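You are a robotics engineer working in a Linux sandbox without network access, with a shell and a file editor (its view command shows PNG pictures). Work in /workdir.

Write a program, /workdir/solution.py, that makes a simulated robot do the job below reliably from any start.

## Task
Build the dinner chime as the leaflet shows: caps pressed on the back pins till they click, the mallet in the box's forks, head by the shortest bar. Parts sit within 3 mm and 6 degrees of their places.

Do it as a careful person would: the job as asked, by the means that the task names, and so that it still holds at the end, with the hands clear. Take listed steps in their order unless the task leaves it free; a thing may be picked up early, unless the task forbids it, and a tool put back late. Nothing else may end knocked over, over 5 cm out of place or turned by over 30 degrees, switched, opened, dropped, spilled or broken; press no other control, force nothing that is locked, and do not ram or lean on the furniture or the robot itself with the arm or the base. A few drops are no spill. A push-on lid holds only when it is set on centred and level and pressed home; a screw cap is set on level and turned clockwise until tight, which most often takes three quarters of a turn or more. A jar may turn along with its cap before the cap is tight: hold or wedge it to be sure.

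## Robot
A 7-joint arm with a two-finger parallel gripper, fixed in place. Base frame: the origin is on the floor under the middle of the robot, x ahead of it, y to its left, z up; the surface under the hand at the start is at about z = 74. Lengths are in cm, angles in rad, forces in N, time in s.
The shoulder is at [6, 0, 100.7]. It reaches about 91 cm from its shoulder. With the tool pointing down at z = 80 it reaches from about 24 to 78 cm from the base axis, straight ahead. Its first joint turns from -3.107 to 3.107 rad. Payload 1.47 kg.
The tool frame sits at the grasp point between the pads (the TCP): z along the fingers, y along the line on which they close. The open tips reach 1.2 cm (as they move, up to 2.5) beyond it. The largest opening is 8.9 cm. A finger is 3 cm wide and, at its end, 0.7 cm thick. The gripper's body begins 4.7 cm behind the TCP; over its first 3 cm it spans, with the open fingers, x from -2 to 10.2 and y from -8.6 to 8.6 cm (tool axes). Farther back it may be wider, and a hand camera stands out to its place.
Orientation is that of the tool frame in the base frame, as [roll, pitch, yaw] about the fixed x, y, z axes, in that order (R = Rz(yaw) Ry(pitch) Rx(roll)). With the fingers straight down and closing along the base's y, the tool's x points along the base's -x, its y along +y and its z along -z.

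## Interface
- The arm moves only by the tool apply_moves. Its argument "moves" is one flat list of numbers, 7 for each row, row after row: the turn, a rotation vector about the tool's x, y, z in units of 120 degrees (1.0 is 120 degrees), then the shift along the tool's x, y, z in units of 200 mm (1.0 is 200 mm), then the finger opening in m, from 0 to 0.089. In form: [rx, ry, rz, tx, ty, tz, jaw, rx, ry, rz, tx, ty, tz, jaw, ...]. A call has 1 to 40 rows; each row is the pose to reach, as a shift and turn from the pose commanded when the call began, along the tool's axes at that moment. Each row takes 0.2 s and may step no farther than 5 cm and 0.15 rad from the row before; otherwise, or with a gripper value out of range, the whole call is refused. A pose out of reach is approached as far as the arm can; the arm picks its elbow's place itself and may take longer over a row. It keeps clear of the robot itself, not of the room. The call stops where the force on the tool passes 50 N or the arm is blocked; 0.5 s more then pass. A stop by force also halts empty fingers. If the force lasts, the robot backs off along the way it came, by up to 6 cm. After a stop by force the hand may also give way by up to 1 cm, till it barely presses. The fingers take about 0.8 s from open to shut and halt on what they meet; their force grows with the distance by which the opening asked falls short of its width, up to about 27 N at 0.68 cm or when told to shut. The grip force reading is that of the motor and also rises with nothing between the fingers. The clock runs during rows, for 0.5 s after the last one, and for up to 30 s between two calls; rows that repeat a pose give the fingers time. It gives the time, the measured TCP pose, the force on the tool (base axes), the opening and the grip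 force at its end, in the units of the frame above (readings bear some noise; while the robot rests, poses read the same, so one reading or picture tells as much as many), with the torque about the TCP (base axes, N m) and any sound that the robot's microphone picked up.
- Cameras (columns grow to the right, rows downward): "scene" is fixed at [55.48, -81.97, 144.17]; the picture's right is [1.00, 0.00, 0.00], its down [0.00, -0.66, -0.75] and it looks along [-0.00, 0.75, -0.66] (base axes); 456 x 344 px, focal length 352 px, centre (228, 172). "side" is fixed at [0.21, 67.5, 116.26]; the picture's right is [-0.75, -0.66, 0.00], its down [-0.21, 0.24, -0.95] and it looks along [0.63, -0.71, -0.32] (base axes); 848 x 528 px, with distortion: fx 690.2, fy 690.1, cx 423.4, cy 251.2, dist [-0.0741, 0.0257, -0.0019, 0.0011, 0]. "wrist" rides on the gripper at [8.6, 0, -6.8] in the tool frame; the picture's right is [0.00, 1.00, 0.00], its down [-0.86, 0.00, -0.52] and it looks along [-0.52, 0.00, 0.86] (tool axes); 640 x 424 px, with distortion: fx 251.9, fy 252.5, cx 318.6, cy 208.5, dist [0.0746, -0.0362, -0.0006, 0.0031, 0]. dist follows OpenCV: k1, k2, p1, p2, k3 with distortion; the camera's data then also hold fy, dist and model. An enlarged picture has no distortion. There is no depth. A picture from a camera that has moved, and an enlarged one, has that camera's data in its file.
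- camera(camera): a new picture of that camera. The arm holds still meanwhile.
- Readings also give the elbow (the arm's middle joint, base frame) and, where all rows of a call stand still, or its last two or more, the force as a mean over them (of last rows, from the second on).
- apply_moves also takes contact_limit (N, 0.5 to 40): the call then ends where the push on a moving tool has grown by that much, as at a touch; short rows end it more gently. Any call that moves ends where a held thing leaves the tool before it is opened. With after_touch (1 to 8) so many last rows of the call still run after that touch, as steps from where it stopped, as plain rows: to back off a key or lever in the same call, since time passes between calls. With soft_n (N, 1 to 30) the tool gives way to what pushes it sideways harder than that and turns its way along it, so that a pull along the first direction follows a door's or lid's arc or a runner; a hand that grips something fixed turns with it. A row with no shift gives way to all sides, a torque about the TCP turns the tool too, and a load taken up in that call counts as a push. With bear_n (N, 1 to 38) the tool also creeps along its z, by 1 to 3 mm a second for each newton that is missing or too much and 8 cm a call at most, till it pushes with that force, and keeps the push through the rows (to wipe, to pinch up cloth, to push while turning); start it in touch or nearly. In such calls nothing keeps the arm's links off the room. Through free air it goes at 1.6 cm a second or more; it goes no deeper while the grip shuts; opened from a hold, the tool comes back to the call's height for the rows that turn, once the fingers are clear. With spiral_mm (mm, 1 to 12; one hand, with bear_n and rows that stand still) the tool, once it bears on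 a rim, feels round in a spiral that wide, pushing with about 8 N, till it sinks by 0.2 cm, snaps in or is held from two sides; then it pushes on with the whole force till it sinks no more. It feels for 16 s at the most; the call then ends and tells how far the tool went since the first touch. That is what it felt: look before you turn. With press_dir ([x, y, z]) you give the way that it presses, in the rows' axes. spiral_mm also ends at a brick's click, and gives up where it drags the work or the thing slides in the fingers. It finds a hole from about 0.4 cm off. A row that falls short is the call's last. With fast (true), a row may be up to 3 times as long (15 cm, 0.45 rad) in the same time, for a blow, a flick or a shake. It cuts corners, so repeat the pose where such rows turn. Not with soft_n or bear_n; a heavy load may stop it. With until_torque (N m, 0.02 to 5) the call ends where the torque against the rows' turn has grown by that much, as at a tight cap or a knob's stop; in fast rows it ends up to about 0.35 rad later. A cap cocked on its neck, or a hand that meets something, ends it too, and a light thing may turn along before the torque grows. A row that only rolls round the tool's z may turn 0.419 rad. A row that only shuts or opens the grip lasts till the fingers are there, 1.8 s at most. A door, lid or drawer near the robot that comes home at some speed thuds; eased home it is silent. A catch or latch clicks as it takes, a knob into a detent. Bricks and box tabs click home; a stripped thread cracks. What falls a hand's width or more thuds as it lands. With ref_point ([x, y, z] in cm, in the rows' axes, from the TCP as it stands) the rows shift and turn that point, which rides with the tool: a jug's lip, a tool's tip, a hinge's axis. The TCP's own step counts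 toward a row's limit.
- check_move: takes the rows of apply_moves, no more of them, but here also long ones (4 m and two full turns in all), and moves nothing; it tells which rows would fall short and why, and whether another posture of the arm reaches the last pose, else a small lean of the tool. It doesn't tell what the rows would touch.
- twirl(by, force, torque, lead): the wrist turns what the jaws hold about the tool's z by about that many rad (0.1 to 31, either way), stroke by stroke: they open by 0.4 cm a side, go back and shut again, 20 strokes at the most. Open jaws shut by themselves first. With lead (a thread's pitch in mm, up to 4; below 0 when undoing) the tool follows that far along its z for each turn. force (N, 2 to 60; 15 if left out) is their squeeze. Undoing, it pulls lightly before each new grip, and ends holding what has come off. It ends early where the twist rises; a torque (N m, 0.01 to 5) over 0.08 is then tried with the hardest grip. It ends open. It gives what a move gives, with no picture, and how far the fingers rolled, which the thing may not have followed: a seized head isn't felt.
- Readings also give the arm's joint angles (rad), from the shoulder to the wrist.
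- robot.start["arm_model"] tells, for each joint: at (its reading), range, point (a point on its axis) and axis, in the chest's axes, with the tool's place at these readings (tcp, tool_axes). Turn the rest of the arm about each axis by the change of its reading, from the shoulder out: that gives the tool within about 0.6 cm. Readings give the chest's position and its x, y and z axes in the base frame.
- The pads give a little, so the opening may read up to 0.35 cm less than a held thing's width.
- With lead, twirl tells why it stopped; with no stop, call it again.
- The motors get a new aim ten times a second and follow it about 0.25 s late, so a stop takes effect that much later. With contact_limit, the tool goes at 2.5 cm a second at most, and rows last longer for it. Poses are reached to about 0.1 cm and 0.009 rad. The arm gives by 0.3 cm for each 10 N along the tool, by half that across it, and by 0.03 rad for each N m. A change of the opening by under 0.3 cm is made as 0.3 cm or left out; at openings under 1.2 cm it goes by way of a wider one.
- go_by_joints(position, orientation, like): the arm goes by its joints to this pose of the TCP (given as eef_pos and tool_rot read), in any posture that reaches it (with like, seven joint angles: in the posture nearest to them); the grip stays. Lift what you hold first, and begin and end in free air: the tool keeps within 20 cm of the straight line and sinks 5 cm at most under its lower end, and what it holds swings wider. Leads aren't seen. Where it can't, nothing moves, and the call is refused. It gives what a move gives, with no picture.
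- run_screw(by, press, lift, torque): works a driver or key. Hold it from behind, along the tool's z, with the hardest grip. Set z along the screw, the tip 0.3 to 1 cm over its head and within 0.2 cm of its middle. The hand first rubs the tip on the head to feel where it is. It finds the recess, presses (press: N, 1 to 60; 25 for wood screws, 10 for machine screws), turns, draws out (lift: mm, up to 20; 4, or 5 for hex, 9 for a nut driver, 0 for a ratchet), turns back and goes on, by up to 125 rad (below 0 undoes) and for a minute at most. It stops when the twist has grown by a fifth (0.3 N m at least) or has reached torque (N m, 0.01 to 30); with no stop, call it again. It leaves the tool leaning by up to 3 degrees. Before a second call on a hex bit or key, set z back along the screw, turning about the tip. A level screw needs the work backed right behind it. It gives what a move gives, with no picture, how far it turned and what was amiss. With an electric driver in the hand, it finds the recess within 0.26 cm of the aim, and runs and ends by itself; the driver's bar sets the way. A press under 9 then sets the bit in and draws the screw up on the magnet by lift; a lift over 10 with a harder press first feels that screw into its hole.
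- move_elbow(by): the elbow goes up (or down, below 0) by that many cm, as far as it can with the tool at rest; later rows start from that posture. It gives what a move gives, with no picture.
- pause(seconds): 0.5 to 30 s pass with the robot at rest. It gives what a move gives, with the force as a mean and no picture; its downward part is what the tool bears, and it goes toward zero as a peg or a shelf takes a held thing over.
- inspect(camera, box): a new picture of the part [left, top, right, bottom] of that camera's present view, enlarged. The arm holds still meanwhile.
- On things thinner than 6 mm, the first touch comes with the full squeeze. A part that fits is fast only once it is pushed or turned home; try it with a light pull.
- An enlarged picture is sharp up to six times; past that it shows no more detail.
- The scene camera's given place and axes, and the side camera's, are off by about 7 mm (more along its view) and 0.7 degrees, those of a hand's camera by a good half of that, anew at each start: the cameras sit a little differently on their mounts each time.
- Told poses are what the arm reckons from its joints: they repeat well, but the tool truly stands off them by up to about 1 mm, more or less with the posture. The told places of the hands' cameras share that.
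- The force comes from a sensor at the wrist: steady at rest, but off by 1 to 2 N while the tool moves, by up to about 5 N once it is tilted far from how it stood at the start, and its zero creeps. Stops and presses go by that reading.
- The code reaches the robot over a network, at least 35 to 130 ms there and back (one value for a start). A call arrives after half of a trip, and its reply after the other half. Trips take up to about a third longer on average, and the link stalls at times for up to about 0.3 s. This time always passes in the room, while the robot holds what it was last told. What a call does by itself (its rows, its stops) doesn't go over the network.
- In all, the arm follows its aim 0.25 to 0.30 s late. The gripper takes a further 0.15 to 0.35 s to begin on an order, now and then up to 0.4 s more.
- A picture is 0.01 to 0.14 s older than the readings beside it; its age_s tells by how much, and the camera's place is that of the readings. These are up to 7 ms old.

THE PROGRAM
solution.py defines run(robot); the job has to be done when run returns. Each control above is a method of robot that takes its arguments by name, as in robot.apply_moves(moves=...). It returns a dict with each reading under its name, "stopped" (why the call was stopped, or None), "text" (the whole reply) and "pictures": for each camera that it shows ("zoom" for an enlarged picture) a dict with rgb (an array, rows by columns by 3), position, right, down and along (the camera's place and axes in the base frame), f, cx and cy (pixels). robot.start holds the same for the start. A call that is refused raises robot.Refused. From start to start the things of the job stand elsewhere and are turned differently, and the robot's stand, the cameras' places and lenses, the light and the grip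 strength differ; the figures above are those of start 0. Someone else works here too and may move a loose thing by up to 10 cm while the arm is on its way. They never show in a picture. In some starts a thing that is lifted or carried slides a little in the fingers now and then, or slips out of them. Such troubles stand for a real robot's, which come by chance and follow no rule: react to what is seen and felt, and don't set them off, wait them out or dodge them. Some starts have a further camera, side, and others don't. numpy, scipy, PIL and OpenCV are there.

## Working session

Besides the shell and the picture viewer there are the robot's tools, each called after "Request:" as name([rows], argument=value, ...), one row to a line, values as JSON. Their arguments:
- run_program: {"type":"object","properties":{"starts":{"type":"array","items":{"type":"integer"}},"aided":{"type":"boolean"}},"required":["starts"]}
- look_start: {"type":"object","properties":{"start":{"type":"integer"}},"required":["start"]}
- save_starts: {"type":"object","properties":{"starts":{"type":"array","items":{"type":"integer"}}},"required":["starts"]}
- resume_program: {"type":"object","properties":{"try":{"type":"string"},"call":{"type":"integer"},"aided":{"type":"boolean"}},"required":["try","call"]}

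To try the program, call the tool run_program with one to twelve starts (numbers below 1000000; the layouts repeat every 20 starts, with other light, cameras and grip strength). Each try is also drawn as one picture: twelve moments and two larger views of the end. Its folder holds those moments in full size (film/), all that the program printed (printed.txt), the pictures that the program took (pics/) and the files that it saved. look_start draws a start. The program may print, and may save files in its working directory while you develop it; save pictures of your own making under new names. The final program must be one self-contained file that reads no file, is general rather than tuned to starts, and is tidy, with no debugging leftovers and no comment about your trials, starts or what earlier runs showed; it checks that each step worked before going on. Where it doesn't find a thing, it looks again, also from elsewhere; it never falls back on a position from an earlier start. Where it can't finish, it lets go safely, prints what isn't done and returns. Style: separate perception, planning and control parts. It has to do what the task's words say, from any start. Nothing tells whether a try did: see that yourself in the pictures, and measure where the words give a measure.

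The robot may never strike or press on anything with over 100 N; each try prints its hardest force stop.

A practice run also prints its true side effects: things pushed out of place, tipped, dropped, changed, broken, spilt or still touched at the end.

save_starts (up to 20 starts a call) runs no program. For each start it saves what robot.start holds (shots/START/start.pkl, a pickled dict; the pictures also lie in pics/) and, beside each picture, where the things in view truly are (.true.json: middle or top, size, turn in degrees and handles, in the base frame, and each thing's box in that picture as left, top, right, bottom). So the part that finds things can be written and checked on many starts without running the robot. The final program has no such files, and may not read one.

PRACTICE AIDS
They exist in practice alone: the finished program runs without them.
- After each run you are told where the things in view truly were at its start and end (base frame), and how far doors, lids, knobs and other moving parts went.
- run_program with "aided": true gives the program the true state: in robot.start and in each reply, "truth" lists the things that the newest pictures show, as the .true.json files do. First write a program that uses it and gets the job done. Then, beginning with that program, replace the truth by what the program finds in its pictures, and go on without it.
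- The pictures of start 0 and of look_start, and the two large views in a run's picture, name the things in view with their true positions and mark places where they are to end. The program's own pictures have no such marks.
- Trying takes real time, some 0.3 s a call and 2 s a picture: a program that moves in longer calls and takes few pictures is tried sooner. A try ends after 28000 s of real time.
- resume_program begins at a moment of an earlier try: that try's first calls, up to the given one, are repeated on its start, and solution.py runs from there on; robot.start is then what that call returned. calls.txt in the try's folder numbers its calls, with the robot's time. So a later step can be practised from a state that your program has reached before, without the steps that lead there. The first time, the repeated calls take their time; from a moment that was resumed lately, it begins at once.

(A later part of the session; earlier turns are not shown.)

```bash
cd /workdir && cat src/60_job.py
```

```text
# ---------------------------------------------------------------------------------------------------------------------
# The job
# ---------------------------------------------------------------------------------------------------------------------

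TRANSIT_HEIGHT = 13.0
STRAIGHTENING_HEIGHT = 28.0
TOUCH_FORCE = 4.0
WIDE_OPEN = 8.9


class Job:
    def __init__(self, robot):
        self.arm = Arm(robot)
        self.eye = Eye(robot, self.arm)
        self.scene = Scene(leaflet_steps())
        self.grip = None        # the held part's pose in the tool frame
        self.mislaid = []       # (shape, spot) of parts that have to be looked for
        self.disturbed = False  # the fingers have been after a stray among the seated parts

    # Getting about

    @property
    def transit_z(self):
        return self.scene.table_z + TRANSIT_HEIGHT

    def over(self, tool):
        return within_reach(shifted(tool, UP * max(self.transit_z - tool[2, 3], 0.0)))

    def cross_to(self, tool, opening=None):
        """Up clear of everything, then across to over a pose."""
        arm = self.arm
        arm.rise_to(self.transit_z)
        if arm.wrist_over or not arm.travel(self.over(tool), opening):
            arm.straighten(self.scene.table_z + STRAIGHTENING_HEIGHT)
            if not arm.travel(self.over(tool), opening):
                self.scene.shunned.append(tool)
                raise OutOfReach("the arm did not reach a pose")

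    def look_from(self, tool):
        with suppress(OutOfReach):
            self.cross_to(tool, None if self.arm.holding else WIDE_OPEN)
        return self.eye.look()

    def release(self, shape):
        self.arm.set_jaw(max(release_opening(shape), self.arm.opening + 0.6))
        self.arm.rise_to(self.transit_z, 5.0, rest=2)

    # Getting to know the table

    def survey(self):
        scene = self.scene
        for attempt in range(4):
            poses = search_poses(scene.table_z) if attempt % 2 else survey_poses(scene.table_z, azimuth_of(self.arm.pose[:3, 3]))
            views = [self.look_from(pose) for pose in poses]
            fits = list(filter(None, (find_box(view, scene.top_z) for view in views)))
            if fits:
                scene.box = max(fits, key=lambda fit: fit.support * fit.seen).pose
                nearer = self.calibrate()
                if nearer:
                    for view in views + nearer:
                        scene.update(view)
                    return
        raise Unfinished("the box was not found")

    def calibrate(self):
        """Fit the camera's mount to views of the box from several sides; returns these views if they all agree."""
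        scene, mount = self.scene, self.eye.mount
        middle = scene.box[:3, 3]
        views = [self.look_from(camera_pose(middle, distance, azimuth_of(middle) + rad(turn), rad(lean)))
                 for distance, turn, lean in ((42.0, 0, 31), (26.0, -80, 10), (26.0, 0, 22), (26.0, 80, 0))]

        def fit_mount(box):
            return fit_shape(BOX, scene.level(box), views, (2.0, 2.0, 0.05, 0.002, 0.002, 0.2), (1.5, 1.0, 0.8, 0.5, 0.3, 0.15, 0.1),
                             scene.fork_screens(box), mount).pose

        box = fit_mount(scene.box)
        still = (0.02, 0.02, 0.1, 0.001, 0.001, 0.001)
        if min(fit_shape(BOX, box, [view], still, (0.2, 0.1), scene.fork_screens(box)).support for view in views) < 0.7:
            mount.error = np.eye(4)
            return None
        scene.box = scene.level(box)
        self.feel_height()
        fit_mount(box)
        return views

    def feel_height(self):
        """Touch a free spot on the box's top with the shut fingers."""
        scene, arm = self.scene, self.arm

        def spot():
            return min(apply(scene.box, [(0, -8.0, 0), (0, 10.0, 0), (-11.5, 1.5, 0), (11.5, 1.5, 0)]), key=radius_of)

        for _ in range(4):
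            self.cross_to(hand_pose(spot(), yaw_of(arm.pose)), 0.0)
            self.find_box_again(self.eye.look())
            if np.linalg.norm(spot()[:2] - arm.pose[:2, 3]) < 0.8:
                touched = arm.lower(arm.z - tip_length(0.0) - scene.top_z + 1.5, 2.0, 3.0)
                if touched and abs(arm.z - tip_length(0.0) - scene.top_z) < 1.5:
                    scene.table_z = arm.z - tip_length(0.0) - BOX_HEIGHT
                    scene.box = scene.level(scene.box)
                    return

    def find_box_again(self, view, screens=()):
        """Tells whether the view at hand showed the box; if not, it is looked for from higher up."""
        if self.scene.follow_box(view, screens):
            return True
        middle = self.scene.box[:3, 3]
        for distance, turn in ((30.0, 0.0), (38.0, 0.7), (38.0, -0.7)):
            view = self.look_from(camera_pose(middle, distance, azimuth_of(middle) + turn, rad(22)))
            if self.scene.follow_box(view, envelope(self.arm.holding, view.tool @ self.grip) if self.arm.holding else ()):
                return False
        raise Setback("the box is not to be seen")

    # Looking for a part

    def examine(self, shape, spot):
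        """Look for a part round a spot from three sides, and note it however it lies."""
        scene = self.scene
        views = [self.look_from(pose) for pose in poses_round(spot)]
        self.find_box_again(views[-1])
        for place in stray_places(scene, shape, views, spot)[:3]:
            near = []
            for pose in reversed(poses_round(place)):
                view = self.look_from(pose)
                near.append(self.eye.zoom(view, place, 5.0) if shape is CAP else view)
            pose = find_stray(scene, shape, near, place)
            if pose is not None:
                scene.loose.append(Part(shape, pose, strayed=True))
                return

    def find(self, shape):
        """The known parts of this shape, after a look where one was mislaid and, if need be, all over the table."""
        scene = self.scene
        while self.mislaid:
            lost, spot = self.mislaid.pop()
            if len(scene.lying(lost)) < scene.needed(lost):
                self.examine(lost, spot)
        tried = []
        for pose in 2 * [camera_pose(scene.box[:3, 3], 34.0, azimuth_of(scene.box[:3, 3]), rad(22)), *search_poses(scene.table_z)]:
            if scene.lying(shape):
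                break
            view = self.look_from(pose)
            scene.update(view)
            for spot in scene.unexplained(view, shape):
                if not scene.lying(shape) and sum(np.linalg.norm(spot - other) < 8.0 for other in tried) < 2:
                    tried.append(spot)
                    self.examine(shape, spot)
        if not scene.lying(shape):
            raise Unfinished(f"no {shape.kind} was found")
        return scene.lying(shape)

    # Taking a part

    def fetch(self, step):
        """Get hold of the step's part in a grip that lets it be seated; tells whether that was needed."""
        scene, fumbles = self.scene, 0
        for _ in range(9):
            parts = self.find(step.shape)
            for part in parts:
                shift, angle = scene.misfit(step, part.pose)
                if step.shape is not CAP and np.linalg.norm(shift) < 0.28 and angle < rad(4):
                    scene.loose.remove(part)
                    return False
            self.disturbed |= any(part.strayed and scene.near_box(part.pose[:3, 3]) for part in parts)
            grasp, part, ready = plan_taking(scene, parts, step, self.arm.turn)
            if grasp is None or fumbles >= 2 and part.strayed and part.shape is not CAP:
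                self.nudge(part)
                fumbles = 0
            elif not self.take(grasp, part):
                fumbles += 1
            elif ready:
                return True
            else:
                self.put_down()
        raise Setback("the part could not be taken")

    def mislay(self, part):
        if part in self.scene.loose:
            self.scene.loose.remove(part)
        self.mislaid.append((part.shape, part.pose[:3, 3]))

    def take(self, grasp, part):
        """Grip a part and lift it a little; tells whether it was there and is now held."""
        arm, scene = self.arm, self.scene
        on_part = inverse(part.pose) @ grasp.tool

        def tool_at(height):
            return shifted(part.pose @ on_part, UP * height)

        def still_there(closely):
            view = self.eye.look()
            scene.update(view)
            if closely:
                view = self.eye.zoom(view, part.pose[:3, 3], 4.0)
            as_thought = scene.follow(part, view) and not (closely and bore_agreement(view, part.pose) < 0)
            return part in scene.loose and (as_thought or part.strayed)

        self.cross_to(grasp.tool, grasp.opening + 2.0)
        if still_there(part.shape is CAP):
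            arm.jaw = grasp.opening
            if not arm.slide(tool_at(2.8), 2.5, TOUCH_FORCE + 2, rest=2) and still_there(False):
                arm.slide(tool_at(2.2), 2.5, TOUCH_FORCE + 2)
                if arm.slide(tool_at(0.0), 1.5, TOUCH_FORCE):
                    arm.slide(shifted(arm.pose, UP * 0.08), 1.0)
                short = arm.z - tool_at(0.0)[2, 3]
                if short < (0.6 if part.strayed else 0.33) and arm.close_on(part.shape, grasp.width):
                    scene.take_up(part)
                    self.grip = shifted(grasp.grip, -max(short - 0.1, 0.0) * arm.pose[2, :3])
                    if not arm.slide(shifted(arm.pose, UP * 2.5), 2.5, 10.0):
                        return True
                arm.set_jaw(grasp.opening)
        scene.shunned.append(grasp.tool)
        self.mislay(part)
        return False

    def put_down(self):
        """Set the held part down in the open, to be looked at and taken afresh."""
        shape = self.arm.holding
        tool = plan_parking(self.scene, shape, self.grip, self.arm.pose)
        if tool is None:
            raise Unfinished("there is no place to put the part down")
        self.cross_to(tool)
        if not self.arm.slide(shifted(tool, UP * 1.5), 2.5, TOUCH_FORCE):
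            self.arm.slide(shifted(tool, -UP * 0.6), 1.0, 3.0)
        self.mislaid.append((shape, apply(tool, self.grip[:3, 3])))
        if by_faces(shape, self.grip):
            opening, beside, way = plan_toppling(self.scene, shape, self.arm.pose)
            self.arm.set_jaw(opening)
            self.arm.slide(beside, 2.5)
            self.arm.slide(shifted(beside, way), 2.5, 6.0)
        self.release(shape)

    def nudge(self, part):
        """Move a part that cannot be gripped where it lies with the shut fingers: rake it nearer, or drag it clear."""
        arm, scene = self.arm, self.scene
        near = part.shape is not CAP and radius_of(part.pose[:3, 3]) < 70.0
        for planner in (plan_drag, plan_rake) if near else (plan_rake,):
            plan = planner(scene, part)
            if plan is None:
                continue
            self.cross_to(plan[0], 0.0)
            before = part.pose
            if scene.follow(part, self.eye.look()) or part.strayed:
                first, last = (part.pose @ inverse(before) @ pose for pose in plan)
                (self.rake if planner is plan_rake else self.drag)(first, (last - first)[:3, 3])
            scene.shunned.append(plan[0])
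            break
        self.mislay(part)

    def rake(self, behind, way):
        if not self.arm.slide(behind, 2.0, TOUCH_FORCE):
            self.arm.slide(shifted(behind, way), 2.0, 8.0)
            self.arm.slide(shifted(self.arm.pose, UP * 0.5 - 0.15 * way), 2.0)

    def drag(self, on_top, way):
        arm = self.arm
        if not arm.slide(shifted(on_top, UP * 1.0), 2.5, TOUCH_FORCE) and arm.slide(shifted(on_top, -UP * 1.0), 1.0, 3.0):
            arm.bear_down(8.0, 8 + math.ceil(2.0 * np.linalg.norm(way)), way)
            arm.rise_to(arm.z + 1.5, 2.0)

    # Seating it

    def sight(self, step):
        """Look how the part lies in the hand and where the box stands; tells whether the hand could stay put."""
        view = self.eye.look()
        close = self.eye.zoom(view, apply(view.tool, self.grip[:3, 3]), 4.0) if step.shape is CAP else view
        fit = fit_in_hand(step.shape, self.grip, close)
        if fit.support > 0.4:
            self.grip = inverse(view.tool) @ fit.pose
        return self.find_box_again(view, envelope(step.shape, view.tool @ self.grip))

    def seat(self, step):
        """Bring the held part over its seat, lower it onto the pins or into the forks, and press a cap home."""
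        arm, scene = self.arm, self.scene
        seat, misses, clicks = None, 0, arm.clicks

        def tool_at(height):
            return shifted(scene.box @ seat @ inverse(self.grip), UP * height)

        for _ in range(8):
            seat, _ = plan_seating(scene, step, self.grip, arm.turn)
            if seat is None or misses == 3:
                break
            if gap_xy(arm.pose, tool_at(0.0)) > 1.0 or np.linalg.norm(turn_between(arm.pose, tool_at(0.0))) > 0.1:
                self.cross_to(tool_at(0.0))
                if not self.sight(step) or gap_xy(arm.pose, self.over(tool_at(0.0))) > 2.5:
                    continue
            arm.slide(tool_at(step.entry + 0.6), 2.5, TOUCH_FORCE + 2, rest=2)
            if not self.sight(step) or gap_xy(arm.pose, tool_at(0.0)) > 1.0:
                continue
            arm.slide(tool_at(step.entry + 0.35), 1.0, rest=1)
            arm.slide(tool_at(-0.4), 1.0, TOUCH_FORCE)
            if arm.z > tool_at(0.4)[2, 3]:
                arm.bear_down(6.0, rows=math.ceil(8 * min(arm.z - tool_at(0.0)[2, 3], 3.0)))
            if arm.z > tool_at(0.4)[2, 3]:
                arm.bear_down(6.0, spiral_mm=5)
            if self.press_home(tool_at(0.0), clicks) if step.shape is CAP else arm.z < tool_at(0.6)[2, 3]:
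                return
            misses += 1
            arm.rise_to(tool_at(step.entry + 0.6)[2, 3], 2.0)
        raise Setback("it did not go on")

    def press_home(self, seated, clicks):
        """Press the cap ever harder while it stays in line; tells whether there has been a click since this count."""
        arm, start = self.arm, self.arm.pose
        for force in (8.0, 12.0, 16.0, 20.0, 25.0, 25.0):
            if arm.clicks == clicks and abs(arm.z - seated[2, 3]) < 0.7 and gap_xy(arm.pose, start) < 0.25:
                arm.lower(force * 0.06, 1.0, force)
        return arm.clicks > clicks

    def confirm(self, step, from_above=False):
        """The pose in which a part is seen on its seat, from where the hand is or else from right above; None if it is not."""
        scene = self.scene
        for lean in ([] if from_above else [None]) + [18, 5]:
            spot = apply(scene.box, step.seat[:3, 3])
            heading = min(yaw_of(scene.box) + np.radians([-90, 90]), key=lambda heading: abs(wrap(heading - azimuth_of(spot))))
            view = self.eye.look() if lean is None else self.look_from(camera_pose(spot, 23.0, heading, rad(lean)))
            pose = scene.sight_seated(step, view) if scene.follow_box(view) else None
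            if pose is not None:
                return pose
        return None

    def true_up_mallet(self, step, hand_on_box):
        """The forks do not centre the mallet lengthwise, so it is measured from above and shifted till it is in place."""
        arm, scene = self.arm, self.scene
        for tolerance in (0.12, 0.12, 0.15, 0.25):
            pose = self.confirm(step, from_above=True)
            if pose is None:
                return False
            off = scene.misfit(step, pose)[0][0]
            if abs(off) < tolerance:
                return True
            tool = scene.box @ hand_on_box
            self.cross_to(tool, release_opening(MALLET) + 0.4)
            arm.slide(tool, 2.0, TOUCH_FORCE)
            if not arm.close_on(MALLET, MALLET.size[1]):
                self.release(MALLET)
                return False
            arm.slide(shifted(arm.pose, UP * 0.3 - off * scene.box[:3, 0]), 1.0, rest=2)
            arm.lower(0.7, 1.0, TOUCH_FORCE)
            hand_on_box = inverse(scene.box) @ arm.pose
            self.release(MALLET)
        return False

    def reopen(self, step):
        self.scene.done.remove(step)
        self.mislaid.append((step.shape, apply(self.scene.box, step.seat[:3, 3])))

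    def place(self, step):
        """One try at a step. A part that is not seen on its seat afterwards counts as mislaid."""
        scene = self.scene
        if not self.fetch(step):
            scene.done.append(step)
            return
        if step.shape is CAP and self.disturbed:
            self.disturbed = False
            if any(other not in scene.done for other in self.check()):
                raise Setback("a bar has come off its pins")
        self.seat(step)
        hand_on_box = inverse(scene.box) @ self.arm.pose
        self.release(step.shape)
        scene.done.append(step)
        holds = False
        try:
            holds = self.true_up_mallet(step, hand_on_box) if step.shape is MALLET else step.shape is CAP or self.confirm(step) is not None
        finally:
            if not holds:
                self.reopen(step)

    def check(self):
        """The steps whose parts are not seen in place from above. Those that can be done over are opened again."""
        scene, doubtful = self.scene, list(self.scene.done)
        for turn in (0.0, 1.2, -1.2):
            if doubtful:
                middle = scene.box[:3, 3]
                view = self.look_from(camera_pose(middle, 28.0, azimuth_of(middle) + turn, rad(18)))
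                if scene.follow_box(view):
                    doubtful = [step for step in doubtful if scene.sight_seated(step, view) is None]
        for step in filter(scene.is_free, doubtful):
            self.reopen(step)
        return doubtful

    def build(self):
        """Work through the steps in their order; returns those that are done but not seen in place at the end."""
        scene, tries = self.scene, Counter()
        while True:
            step = scene.open_steps[0]
            tries[step] += 1
            if tries[step] > 7:
                raise Unfinished(f"the {step.name} could not be seated")
            try:
                if self.arm.holding is not None:
                    self.put_down()
                self.place(step)
            except Dropped as drop:
                print(f"{step.name}: {drop}")
                self.mislaid.append((drop.shape, np.append(apply(self.arm.pose, self.grip[:3, 3])[:2], scene.table_z + 2.0)))
            except Setback as setback:
                print(f"{step.name}: {setback}")
            if not scene.open_steps:
                doubtful = self.check()
                if not scene.open_steps:
                    return doubtful

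    def let_go(self):
        """Leave the table safely: put down what is held, and lift the hand clear."""
        try:
            if self.arm.holding is not None:
                self.put_down()
        except (Setback, Unfinished):
            if self.arm.holding is not None:
                self.arm.lower(self.arm.z - self.scene.table_z, 2.0, TOUCH_FORCE)
                self.release(self.arm.holding)
        self.arm.rise_to(self.transit_z + 3.0)


def run(robot):
    job = Job(robot)
    try:
        job.survey()
        doubtful = job.build()
        print("Not seen in place: " + ", ".join(step.name for step in doubtful) if doubtful else "The dinner chime is built.")
    except (Setback, Unfinished) as reason:
        print(f"Not done ({reason}):", ", ".join(step.name for step in job.scene.open_steps))
        with suppress(Setback):
            job.let_go()
```

```bash
cd /workdir && cat src/40_plan.py
```

```text
# ---------------------------------------------------------------------------------------------------------------------
# Planning
# ---------------------------------------------------------------------------------------------------------------------

WRIST_BEHIND_TCP, WRIST_OFFSET, WRIST_RADIUS = 24.7, 7.6, 6.0
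UPPER_ARM, FOREARM, FOREARM_KINK = 29.8, 35.1, 0.22
LONGEST_STRETCH = 64.2
EASY_BEND, LEAST_BEND = 0.25, -0.05
WRIST_TURN_LIMIT = rad(168)
FINGER_HALF_WIDTH = 1.5
OUT_OF_THE_QUESTION = 1e3


@dataclass
class GraspStyle:
    """How a kind of part is taken, across its width."""
    tips_at: tuple          # height of the fingers' lowest edge, from the part's middle; all but the first are for strays
    offsets: tuple          # along its length
    best_offset: float
    offset_scale: float
    leans: tuple            # degrees about the closing line; above 0 the camera rises
    best_lean: float
    lean_scale: float
    rolls: tuple = (0,)     # degrees about the part's length, where it lies and where it is seated
    roll_scale: float = 5.0


LEANS = (-15, -8, 0, 8, 15, 22, 30, 38, 45)
GRASP_STYLES = {
    "strip": GraspStyle((-0.35, -0.05), tuple(np.linspace(-8, 8, 9)), 2.0, 5.0, LEANS, 0.0, 24.0, (0, -2, 2, -4, 4), 3.5),
    "bar": GraspStyle((-0.9, -0.5, -0.16), (-1.2, -0.6, 0.0, 0.6, 1.2), 0.2, 1.0, LEANS, 0.0, 18.0),
    "cap": GraspStyle((-0.58, -0.3, 0.0), (0.0,), 0.0, 1.0, (0, 8, 15, 22, 30, 36, 42, 48, 54), 12.0, 30.0),
    "mallet": GraspStyle((-1.2, -0.8, -0.4), (-3.6, -2.0, 0.0, 1.5, 3.0), 1.5, 5.0, LEANS, 0.0, 28.0,
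                         (0, -10, 10, -20, 20, -30, 30), 12.0),
}
CAP_TURNING_STYLE = GraspStyle((-0.58, -0.35, -0.15, 0.1), (-0.5, -0.25, 0.0, 0.25, 0.5, 0.9, 1.3), 0.5, 2.0,
                               (-14, -7, 0, 12, 24, 35, 45, 55, 65), 0.0, 50.0)


@dataclass
class Grasp:
    tool: np.ndarray        # where the TCP goes
    width: float            # of the part between the pads
    opening: float          # on the way there
    grip: np.ndarray        # the part's pose in the tool frame once it is held
    cost: float


def hand_pose(position, heading, lean=0.0, roll=0.0):
    """Fingers down with the camera toward the heading; then leaning that way, then rolled sideways."""
    return pose_of(Rotation.from_euler("xyz", [math.pi + roll, -lean, heading]).as_matrix(), position)


def hand_angles(pose):
    roll, pitch, heading = Rotation.from_matrix(pose[:3, :3]).as_euler("xyz")
    return heading, -pitch, wrap(roll - math.pi)


def polar(azimuth, radius, z):
    return np.array([SHOULDER[0] + radius * math.cos(azimuth), SHOULDER[1] + radius * math.sin(azimuth), z])


def wrist_turn(pose):
    """The heading as counted from straight away from the robot; the last joint cannot take it through half a turn."""
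    return wrap(yaw_of(pose) - azimuth_of(pose[:3, 3]))


def wrist_centre(pose):
    along = pose[:3, 2]
    joint = pose[:3, 3] - WRIST_BEHIND_TCP * along
    inward = SHOULDER - joint - ((SHOULDER - joint) @ along) * along
    return joint + WRIST_OFFSET * inward / max(np.linalg.norm(inward), 1e-6)


def stretch(pose):
    return float(np.linalg.norm(wrist_centre(pose) - SHOULDER))


def wrist_bend(pose):
    """How far the tool points down from, or aside of, the forearm's line. Near and below 0 the wrist may flip over."""
    centre = wrist_centre(pose)
    length = np.clip(np.linalg.norm(centre - SHOULDER), 10.0, LONGEST_STRETCH)
    under_elbow = math.acos((length ** 2 + FOREARM ** 2 - UPPER_ARM ** 2) / (2 * length * FOREARM))
    dip = math.atan2(SHOULDER[2] - centre[2], radius_of(centre)) + under_elbow + FOREARM_KINK
    _, aside, up = Rotation.from_euler("yz", [dip, azimuth_of(centre)]).as_matrix().T @ pose[:3, 2]
    return 0.6 * abs(aside) - up


def within_reach(pose, limit=LONGEST_STRETCH):
    """The pose, drawn toward the robot as far as it has to be."""
    inward = SHOULDER - polar(azimuth_of(pose[:3, 3]), 0.25, SHOULDER[2])
    while stretch(pose) > limit and radius_of(pose[:3, 3]) > 30:
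        pose = shifted(pose, inward)
    return pose


def posture_cost(pose, rise):
    """How awkward the pose, and the way down to it from that much higher, is for the arm."""
    length, turn = max(stretch(pose), stretch(shifted(pose, UP * rise)) - 0.3), abs(wrist_turn(pose))
    bend = wrist_bend(pose)
    if length > LONGEST_STRETCH or turn > WRIST_TURN_LIMIT or bend < LEAST_BEND:
        return OUT_OF_THE_QUESTION
    return 0.12 * max(length - 60.0, 0) ** 2 + (max(turn - rad(100), 0) / rad(50)) ** 2 + (max(EASY_BEND - bend, 0) / 0.2) ** 2


def hand_points(opening):
    """Points on the fingers, and on the rest of the hand, in the tool frame."""
    tip = tip_length(opening)
    fingers = [[x, side * (opening / 2 + share * thick), tip - height]
               for height, thick in ((0, 0.7), (0.5, 0.7), (1.0, 0.8), (1.6, 0.9), (2.3, 1.1), (3.0, 1.25), (3.7, 1.4), (4.5, 2.2), (5.5, 3.0), (6.5, 4.1))
               for x in np.linspace(-FINGER_HALF_WIDTH, FINGER_HALF_WIDTH, 7) for side in (-1, 1) for share in (0.0, 1.0)]
    camera = [[x, y, -4.7] for x in (6.0, 8.2, 10.4) for y in (-2.5, 0.0, 2.5)]
    body = np.vstack([ring(1.0, count=16) * [4.0, 5.5, 0] + UP * z for z in (-7.7, -11.0, -15.0, -19.0, -23.0)])
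    return np.array(fingers), np.vstack([camera, body])


def crowding_cost(scene, tool, opening, things):
    """How near the hand comes to anything, or to a pose that failed. The tips may come close over what lies under them."""
    fingers, rest = (apply(tool, points) for points in hand_points(opening))
    lowest = fingers[:, 2].min()
    beside = [thing for thing in things if top_of(thing) > lowest - 0.08]
    gaps = [distance_to(beside, fingers).min() + 0.1 if beside else 9.0,
            min(distance_to(things, rest).min(), rest[:, 2].min() - scene.table_z) - 0.6,
            distance_to(things, wrist_centre(tool)[None])[0] - WRIST_RADIUS - 0.6]
    if min(gaps) < 0.0 or lowest < scene.table_z:
        return OUT_OF_THE_QUESTION
    failures = sum(gap_xy(tool, other) < 3.0 and np.linalg.norm(turn_between(tool, other)) < 0.3 for other in scene.shunned)
    return 12.0 * max(0.6 - min(gaps), 0) ** 2 + 4.0 * failures


def hand_on_part(width, tips_at, offset, lean, roll=0.0, opening=0.0):
    """The tool's pose in a part's frame. A leaning finger takes the part near its lower corner."""
    tool = hand_pose(np.zeros(3), 0.0, lean)
    corner = np.array([-math.copysign(FINGER_HALF_WIDTH, lean), 0.0, tip_length(width)])
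    anchor = corner * [np.interp(abs(lean), np.radians([0, 10, 45]), [0.0, 0.4, 0.95]), 1, 1]
    lift = abs(math.sin(roll)) * (opening / 2 + 0.7)
    return shifted(tool, [offset - apply(tool, anchor)[0], 0.0, tips_at + lift - apply(tool, corner)[2]])


def release_opening(shape):
    return shape.size[1] + 1.0


def roomiest(scene, options, opening, things):
    """Of options (cost, tool pose, result), the result that is best once the hand's room is counted, and its cost."""
    best = (None, OUT_OF_THE_QUESTION)
    for cost, tool, result in sorted(options, key=lambda option: option[0]):
        if cost >= best[1]:
            break
        cost += crowding_cost(scene, tool, opening, things)
        if cost < best[1]:
            best = (result, cost)
    return best


def plan_seating(scene, step, grip, turn_now=None):
    """The best of the part's like seats for this grip, in the box's frame, and its cost."""
    options = []
    for likeness in likenesses(step.shape):
        for roll in GRASP_STYLES[step.shape.kind].rolls:
            lift = abs(math.sin(rad(roll))) * (2.0 if step.shape is STRIP else 0.0)
            seat = step.seat @ likeness @ twist([0, 0, lift, rad(roll), 0, 0])
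            tool = scene.box @ seat @ inverse(grip)
            travel = 0.0 if turn_now is None else 0.1 * abs(wrist_turn(tool) - turn_now)
            options.append((posture_cost(tool, 6.0) + travel + min((roll / 3.5) ** 2, 4.0), tool, seat))
    return roomiest(scene, options, release_opening(step.shape), scene.obstacles(but=step))


def cap_set_downs(grip):
    """(cost, lean, TCP height) for setting a held cap on the table. It costs least where the cap will settle upright."""
    options = []
    for lean in np.radians(np.arange(-20, 71, 6)):
        tool = hand_pose(np.zeros(3), 0.0, lean)
        tilt = tilt_of(tool @ grip)
        quarters = round(tilt / (math.pi / 2))
        cap = apply(tool @ grip, CAP.pieces[0].points)[:, 2].min()
        fingers = apply(tool, [[x, 0, tip_length(CAP.size[1])] for x in (-FINGER_HALF_WIDTH, FINGER_HALF_WIDTH)])[:, 2].min() - 0.12
        cost = 8.0 * quarters + ((tilt - quarters * math.pi / 2) / rad(15)) ** 2 + (max(cap - fingers, 0) / 0.3) ** 2 + (lean / rad(60)) ** 4
        options.append((cost, lean, -min(cap, fingers)))
    return options


def open_places(scene, shape, things, near):
    """(cost, pose) of the best few places on the open table for a part."""
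    poses = [flat_pose(*polar(azimuth, radius, scene.table_z + shape.size[2] / 2), azimuth + turn)
             for azimuth in np.radians(np.arange(-90, 60, 3)) for radius in np.arange(38.0, 69.0, 3.0)
             for turn in np.radians([0] if shape is CAP else np.arange(0, 180, 22.5))]
    spines = np.array([spine_of(shape, pose) for pose in poses])
    rooms, depths = (values.reshape(len(poses), -1).min(axis=1) - shape.size[1] / 2
                     for values in (distance_to(things, spines.reshape(-1, 3)), scene.depth_on_table(spines.reshape(-1, 3))))
    places = [(((radius_of(pose[:3, 3]) - 54.0) / 14.0) ** 2 + 0.1 * max(8.0 - room, 0) ** 2 + 0.02 * max(10.0 - depth, 0) ** 2
               + gap_xy(pose, near) / 40.0, pose)
              for pose, spine, room, depth in zip(poses, spines, rooms, depths) if room > 0.8 and depth > -3.0 and max(map(radius_of, spine)) < 73.0]
    return sorted(places, key=lambda place: place[0])[:12 if shape is CAP else 40]


def by_faces(shape, grip):
    """Whether a strip or bar is held such that it stands on its edge."""
    return bool(shape.holes) and abs(grip[1, 2]) > 0.7


def plan_toppling(scene, shape, hand):
    """For a part just set down on its edge: the opening, where the hand stands with it, and its way sideways."""
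    opening = shape.size[1] + 3.0
    tips = apply(hand, hand_points(opening)[0])[:, 2].min()
    ways = [side * (opening / 2 + 1.0) * hand[:3, 1] for side in (-1, 1)]
    way = max(ways, key=lambda way: distance_to(scene.obstacles(), hand[None, :3, 3] + way)[0])
    return opening, shifted(hand, UP * (scene.table_z + shape.size[1] - 0.5 - tips)), way


def plan_parking(scene, shape, grip, hand):
    """The hand's pose for putting the held part down: back on its stand if that is free, or else on the open table.

    A cap that will lie on its side should not point at the robot, for the wrist could not stand it up from there.
    """
    things, options = scene.obstacles(), []
    places = open_places(scene, shape, things, hand)
    if shape is CAP:
        for (cost, place), (tipping, lean, height), turn in product(places, sorted(cap_set_downs(grip))[:6], (0, -0.8, 0.8, -1.3, 1.3, -1.8, 1.8)):
            tool = hand_pose(np.zeros(3), yaw_of(place) + turn, lean)
            tool = shifted(tool, [*(place - tool @ grip)[:2, 3], scene.table_z + height])
            options.append((cost + tipping + 0.2 * turn ** 2 + 4.0 * max(-(tool @ grip)[:3, 2] @ place[:3, 0], 0.0), tool))
    else:
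        others = [(pose, other.size) for other, pose in scene.placed()]
        stands = [part.pose for part in scene.taken if part.shape is shape and shape is not STRIP
                  and distance_to(others, spine_of(shape, part.pose)).min() > shape.size[1] / 2 + 1.5]
        places = [(cost, place @ flat_pose(0, 0, 0, turn)) for cost, place in places for turn in (0.0, math.pi)]
        if by_faces(shape, grip):
            places = [(cost, place @ twist([0, 0, 0, math.copysign(math.pi / 2, -grip[2, 1]), 0, 0])) for cost, place in places]
        else:
            places += [(-3.0, stand @ likeness) for stand in stands for likeness in likenesses(shape)]
        load = np.vstack([hand_points(release_opening(shape))[0], *(apply(grip, piece.points) for piece in shape.pieces)])
        for cost, place in places:
            tool = place @ inverse(grip)
            options.append((cost, shifted(tool, UP * (0.15 + max(scene.table_z - apply(tool, load)[:, 2].min(), 0.0)))))
    return roomiest(scene, [(cost + posture_cost(tool, 6.0), tool, tool) for cost, tool in options], release_opening(shape), things)[0]


def grasp_frames(part, box_yaw):
    """(frame, width, cost) for each way across a part: the fingers close along the frame's y."""
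    if part.shape is not CAP:
        frame, width = part.pose, part.shape.size[1]
        if on_edge(part.shape, frame):
            frame, width = frame @ twist([0, 0, 0, math.copysign(math.pi / 2, -frame[2, 1]), 0, 0]), part.shape.size[2]
        return [(frame @ flat_pose(0, 0, 0, turn), width, 0.0) for turn in (0.0, math.pi)]
    axis, frames = part.pose[:3, 2], []
    for heading in [*math.atan2(axis[1], axis[0]) + np.radians(np.arange(0, 360, 15)), *box_yaw + np.radians([0, 90, 180, 270])]:
        frame = flat_pose(*part.pose[:3, 3], heading)
        slant = abs(axis @ frame[:3, 1])
        askew = slant * math.sqrt(max(1 - slant ** 2, 0.0))
        frames.append((frame, CAP.size[1] * (1 + 0.83 * askew), 12.0 * askew + slant))
    return frames


def looseness_cost(grip):
    """How little of a cap's side, or of its ends if it is taken by those, comes between the pads."""
    x, _, z = apply(grip, ring(0.5, count=8) if abs(grip[1, 2]) > 0.7 else np.linspace(-0.8, 0.5, 14)[:, None] * UP).T
    share = ramp(np.minimum(FINGER_HALF_WIDTH - np.abs(x), tip_length(CAP.size[1]) - z), 0.0, 0.3).mean()
    return 25.0 * max(0.7 - share, 0) ** 2 if share > 0.03 else OUT_OF_THE_QUESTION


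def grasps_on(part, style, box_yaw):
    """All grasps of this style, costed by themselves alone."""
    for frame, width, frame_cost in grasp_frames(part, box_yaw):
        sign = frame[:3, 0] @ part.pose[:3, 0] if part.shape is MALLET else 1.0
        depths = style.tips_at if part.strayed else style.tips_at[:1]
        squeezed = CAP.size[1] if part.shape is CAP else width
        for (rank, tips_at), offset, lean, roll in product(enumerate(depths), style.offsets, style.leans, style.rolls):
            for play, tightness in ((1.3, 0.0), (0.7, 0.6)):
                held = hand_on_part(squeezed, tips_at, sign * offset, rad(lean), rad(roll), width + play)
                tool = frame @ twist([0, 0, 0, rad(roll), 0, 0]) @ held
                cost = posture_cost(tool, 5.0) + frame_cost + tightness + rank + (roll / style.roll_scale) ** 2 \
                    + ((offset - style.best_offset) / style.offset_scale) ** 2 + ((lean - style.best_lean) / style.lean_scale) ** 2
                # The pads square up a flat-sided part, while a round one stays as it lay.
                grip = inverse(frame @ held if part.shape.holes else tool) @ part.pose
                yield Grasp(tool, squeezed, width + play, grip, cost + (looseness_cost(grip) if style is CAP_TURNING_STYLE else 0.0))


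def plan_grasp(scene, part, step, turn_now):
    """The best way to take a part such that it can be seated for this step or, with no step, put down in the open."""
    turning = part.shape is CAP and step is None
    if step is not None and (on_edge(part.shape, part.pose) or part.shape is CAP and tilt_of(part.pose) > rad(5)):
        return None

    def sequel_cost(grip):
        if step is not None:
            return plan_seating(scene, step, grip)[1]
        return min(cap_set_downs(grip))[0] if turning else (hand_angles(inverse(grip))[1] / rad(30)) ** 2

    things, sequels, best = scene.obstacles(but=part), {}, None
    grasps = list(grasps_on(part, CAP_TURNING_STYLE if turning else GRASP_STYLES[part.shape.kind], yaw_of(scene.box)))
    for grasp in grasps:
        grasp.cost += 0.1 * abs(wrist_turn(grasp.tool) - turn_now)
    for grasp in sorted(grasps, key=lambda grasp: grasp.cost):
        to_beat = best.cost if best else OUT_OF_THE_QUESTION
        if grasp.cost >= to_beat:
            break
        key = (np.round(grasp.grip[:3, 2 if part.shape is CAP else 0:], 2) + 0.0).tobytes()
        if grasp.cost + sequels.get(key, 0.0) < to_beat:
            grasp.cost += crowding_cost(scene, grasp.tool, grasp.opening, things)
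            if grasp.cost < to_beat and key not in sequels:
                sequels[key] = sequel_cost(grasp.grip)
            grasp.cost += sequels.get(key, 0.0)
            if grasp.cost < to_beat:
                best = grasp
    return best


def plan_taking(scene, parts, step, turn_now):
    """(grasp, part, whether it can be seated from that grasp), strays first. With no grasp, the part has to be nudged."""
    for strayed, purpose in product((True, False), (step, None)):
        options = [(plan_grasp(scene, part, purpose, turn_now), part, purpose is step) for part in parts if part.strayed == strayed]
        options = [option for option in options if option[0]]
        if options:
            return min(options, key=lambda option: option[0].cost)
    return None, parts[0], False


def plan_rake(scene, part):
    """For a part that lies too far off to be gripped: where the shut fingers go down behind its nearer end, and where they draw it to."""
    reach = max(part.shape.size[0] / 2 - 2.0, 0.0)
    end = min(apply(part.pose, [(-reach, 0, 0), (reach, 0, 0)]), key=radius_of)
    headings = azimuth_of(end) + np.radians(np.arange(-90, 91, 30)) if part.shape is CAP else yaw_of(part.pose) + np.radians([-90, 90])
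    corners, things, options = apply(part.pose, cuboid(part.shape.size)), scene.obstacles(but=part), []
    low, high = corners[:, 2].min(), corners[:, 2].max()
    for heading, lean in product(headings, np.radians([12, 20, 28, 36, 44, 52])):
        outward = np.array([math.cos(heading), math.sin(heading), 0.0])
        behind = ((corners - part.pose[:3, 3]) @ outward).max() + 0.5 + (high - low - 0.3) * math.tan(lean)
        tool = hand_pose(np.zeros(3), heading, lean)
        tool = shifted(tool, [*(end + behind * outward)[:2], low + 0.3] - apply(tool, (-FINGER_HALF_WIDTH, 0, tip_length(0.0))))
        drawn = shifted(tool, -outward * 5.5)
        cost = posture_cost(tool, 5.0) + wrap(heading - azimuth_of(end)) ** 2 + lean + crowding_cost(scene, drawn, 0.0, things)
        options.append((cost, tool, (tool, drawn)))
    return roomiest(scene, options, 0.0, things)[0]


def plan_drag(scene, part):
    """For a long part that is hemmed in: where the shut fingers press on it, and where they drag it to."""
    shape, things, options = part.shape, scene.obstacles(but=part), []
    flat = flat_pose(*part.pose[:3, 3], yaw_of(part.pose))
    half_height = np.abs(part.pose[2, 1:3]) @ shape.size[1:] / 2
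    walls = [thing for thing in things if top_of(thing) > flat[2, 3] - half_height + 0.25]
    sides = np.vstack([spine_of(shape, part.pose) + side * shape.size[1] / 2 * flat[:3, 1] for side in (-1, 1)])
    shifts = [(0.0, y, 0.0) for y in (-5.0, -3.2, -1.8, 1.8, 3.2, 5.0)]
    shifts += [(x, y, 0.0) for x in (-12, -8, -4, 4, 8, 12) for y in (-1.0, 0.0, 1.0)]
    for shift in shifts:
        way, end = flat[:3, :3] @ shift, flat @ flat_pose(*shift)
        jam = min(distance_to(walls, sides).min(), 0.0) - distance_to(walls, np.vstack([sides + share * way for share in (0.3, 0.6, 1.0)])).min()
        grasps = [end @ flat_pose(0, 0, 0, turn) @ hand_on_part(shape.size[1], 0.2 - shape.size[2] / 2, 0.0, rad(lean))
                  for turn in (0.0, math.pi) for lean in (0, 20)]
        ease = roomiest(scene, [(posture_cost(tool, 5.0), tool, tool) for tool in grasps], shape.size[1] + 1.0, things)[1]
        cost = min(ease, 15.0) + 20.0 * max(jam, 0.0) + 0.15 * np.linalg.norm(way) + 2.0 * max(-scene.depth_on_table(end[None, :3, 3])[0] - 2.0, 0.0)
        for along, turn, lean in product((0.0, -0.15, 0.15, -0.33, 0.33), np.radians([0, 90, 180, 270]), np.radians([10, 25])):
            tool = hand_pose(np.zeros(3), yaw_of(flat) + turn, lean)
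            spot = apply(part.pose, (along * shape.size[0], 0, 0)) + UP * half_height
            tool = shifted(tool, spot - apply(tool, (-FINGER_HALF_WIDTH, 0, tip_length(0.0))))
            drawn = shifted(tool, way)
            awkward = max(posture_cost(tool, 5.0), posture_cost(drawn, 5.0)) + abs(along) * (3.0 if shift[0] else 20.0) + lean
            options.append((cost + awkward, tool, (tool, drawn)))
    options = sorted(options, key=lambda option: option[0])[:300]
    return roomiest(scene, [(cost + crowding_cost(scene, way[1], 0.0, things), tool, way) for cost, tool, way in options], 0.0, things)[0]


def plan_path(start, turn_now, goal, step_cm, step_rad):
    """Poses from start to goal that swing round the shoulder and keep the wrist bent and its last joint off its limit."""
    def numbers(pose, turn):
        _, lean, roll = hand_angles(pose)
        return np.array([azimuth_of(pose[:3, 3]), radius_of(pose[:3, 3]), pose[2, 3], turn, lean, roll])

    def sweep(first, last):
        change = np.abs(last - first)
        extent = max((change[0] * max(first[1], last[1]) + change[1] + change[2]) / step_cm, (change[0] + change[3:].sum()) / step_rad)
        return [within_reach(hand_pose(polar(azimuth, radius, z), azimuth + turn, lean, roll), limit)
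                for azimuth, radius, z, turn, lean, roll in np.linspace(first, last, 6 * math.ceil(extent) + 2)[1:]]

    limit = max(LONGEST_STRETCH - 1.0, stretch(start), stretch(goal)) + 0.01
    ends = numbers(start, turn_now), numbers(goal, wrist_turn(goal))
    path = sweep(*ends)
    if min(map(wrist_bend, path[::4])) < min(EASY_BEND, wrist_bend(start), wrist_bend(goal)) - 0.03:
        upright = [end * [1, 1, 1, 1, 0, 1] for end in ends]
        path = sweep(ends[0], upright[0]) + sweep(*upright) + sweep(upright[1], ends[1])
    rows = [start]
    for before, pose in zip([start] + path, path):
        if np.linalg.norm(pose[:3, 3] - rows[-1][:3, 3]) > step_cm or np.linalg.norm(turn_between(rows[-1], pose)) > step_rad:
            rows.append(before)
    return rows[1:] + [goal]


def camera_pose(target, distance, heading, lean):
    """The hand's pose from which its camera sees the target a little above the middle of the picture."""
    tool = hand_pose(np.zeros(3), heading, lean)
    sight = tool[:3, :3] @ np.array([-0.33, 0.0, 0.94])
    tool = within_reach(shifted(tool, target - distance * sight - apply(tool, (8.6, 0.0, -6.8))), LONGEST_STRETCH - 1.5)
    return tool if wrist_bend(tool) > EASY_BEND or lean < 0 else camera_pose(target, distance, heading, lean - rad(3))


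def poses_round(spot):
    """Three hand poses that see a spot from well apart."""
    azimuth, radius = azimuth_of(spot), radius_of(spot)
    frame, lean = flat_pose(*spot, azimuth), rad(np.interp(radius, [40, 70], [5, 26]))
    offsets = ((2.0, -9.0, 0.0), (-9.0 if radius > 45 else 10.0, 0.0, 0.0), (2.0, 9.0, 0.0))
    return [camera_pose(target, 23.0, azimuth, lean) for target in apply(frame, offsets)]


def survey_poses(table_z, azimuth_now):
    """Hand poses whose pictures together cover the table, beginning on the side that the hand is on."""
    azimuths = np.radians([-60, -20, 20] if azimuth_now < rad(-20) else [20, -20, -60])
    return [hand_pose(polar(azimuth, 52.0, table_z + 38.0), azimuth, rad(31)) for azimuth in azimuths]


def search_poses(table_z):
    """Nearer views of the whole table: out along its far part and back along its near one."""
    far = [hand_pose(polar(azimuth, 62.0, table_z + 24.0), azimuth, rad(28)) for azimuth in np.radians(np.arange(-85, 60, 28))]
    near = [hand_pose(polar(azimuth, 40.0, table_z + 24.0), azimuth, rad(8)) for azimuth in np.radians(np.arange(45, -90, -42))]
    return far + near
```

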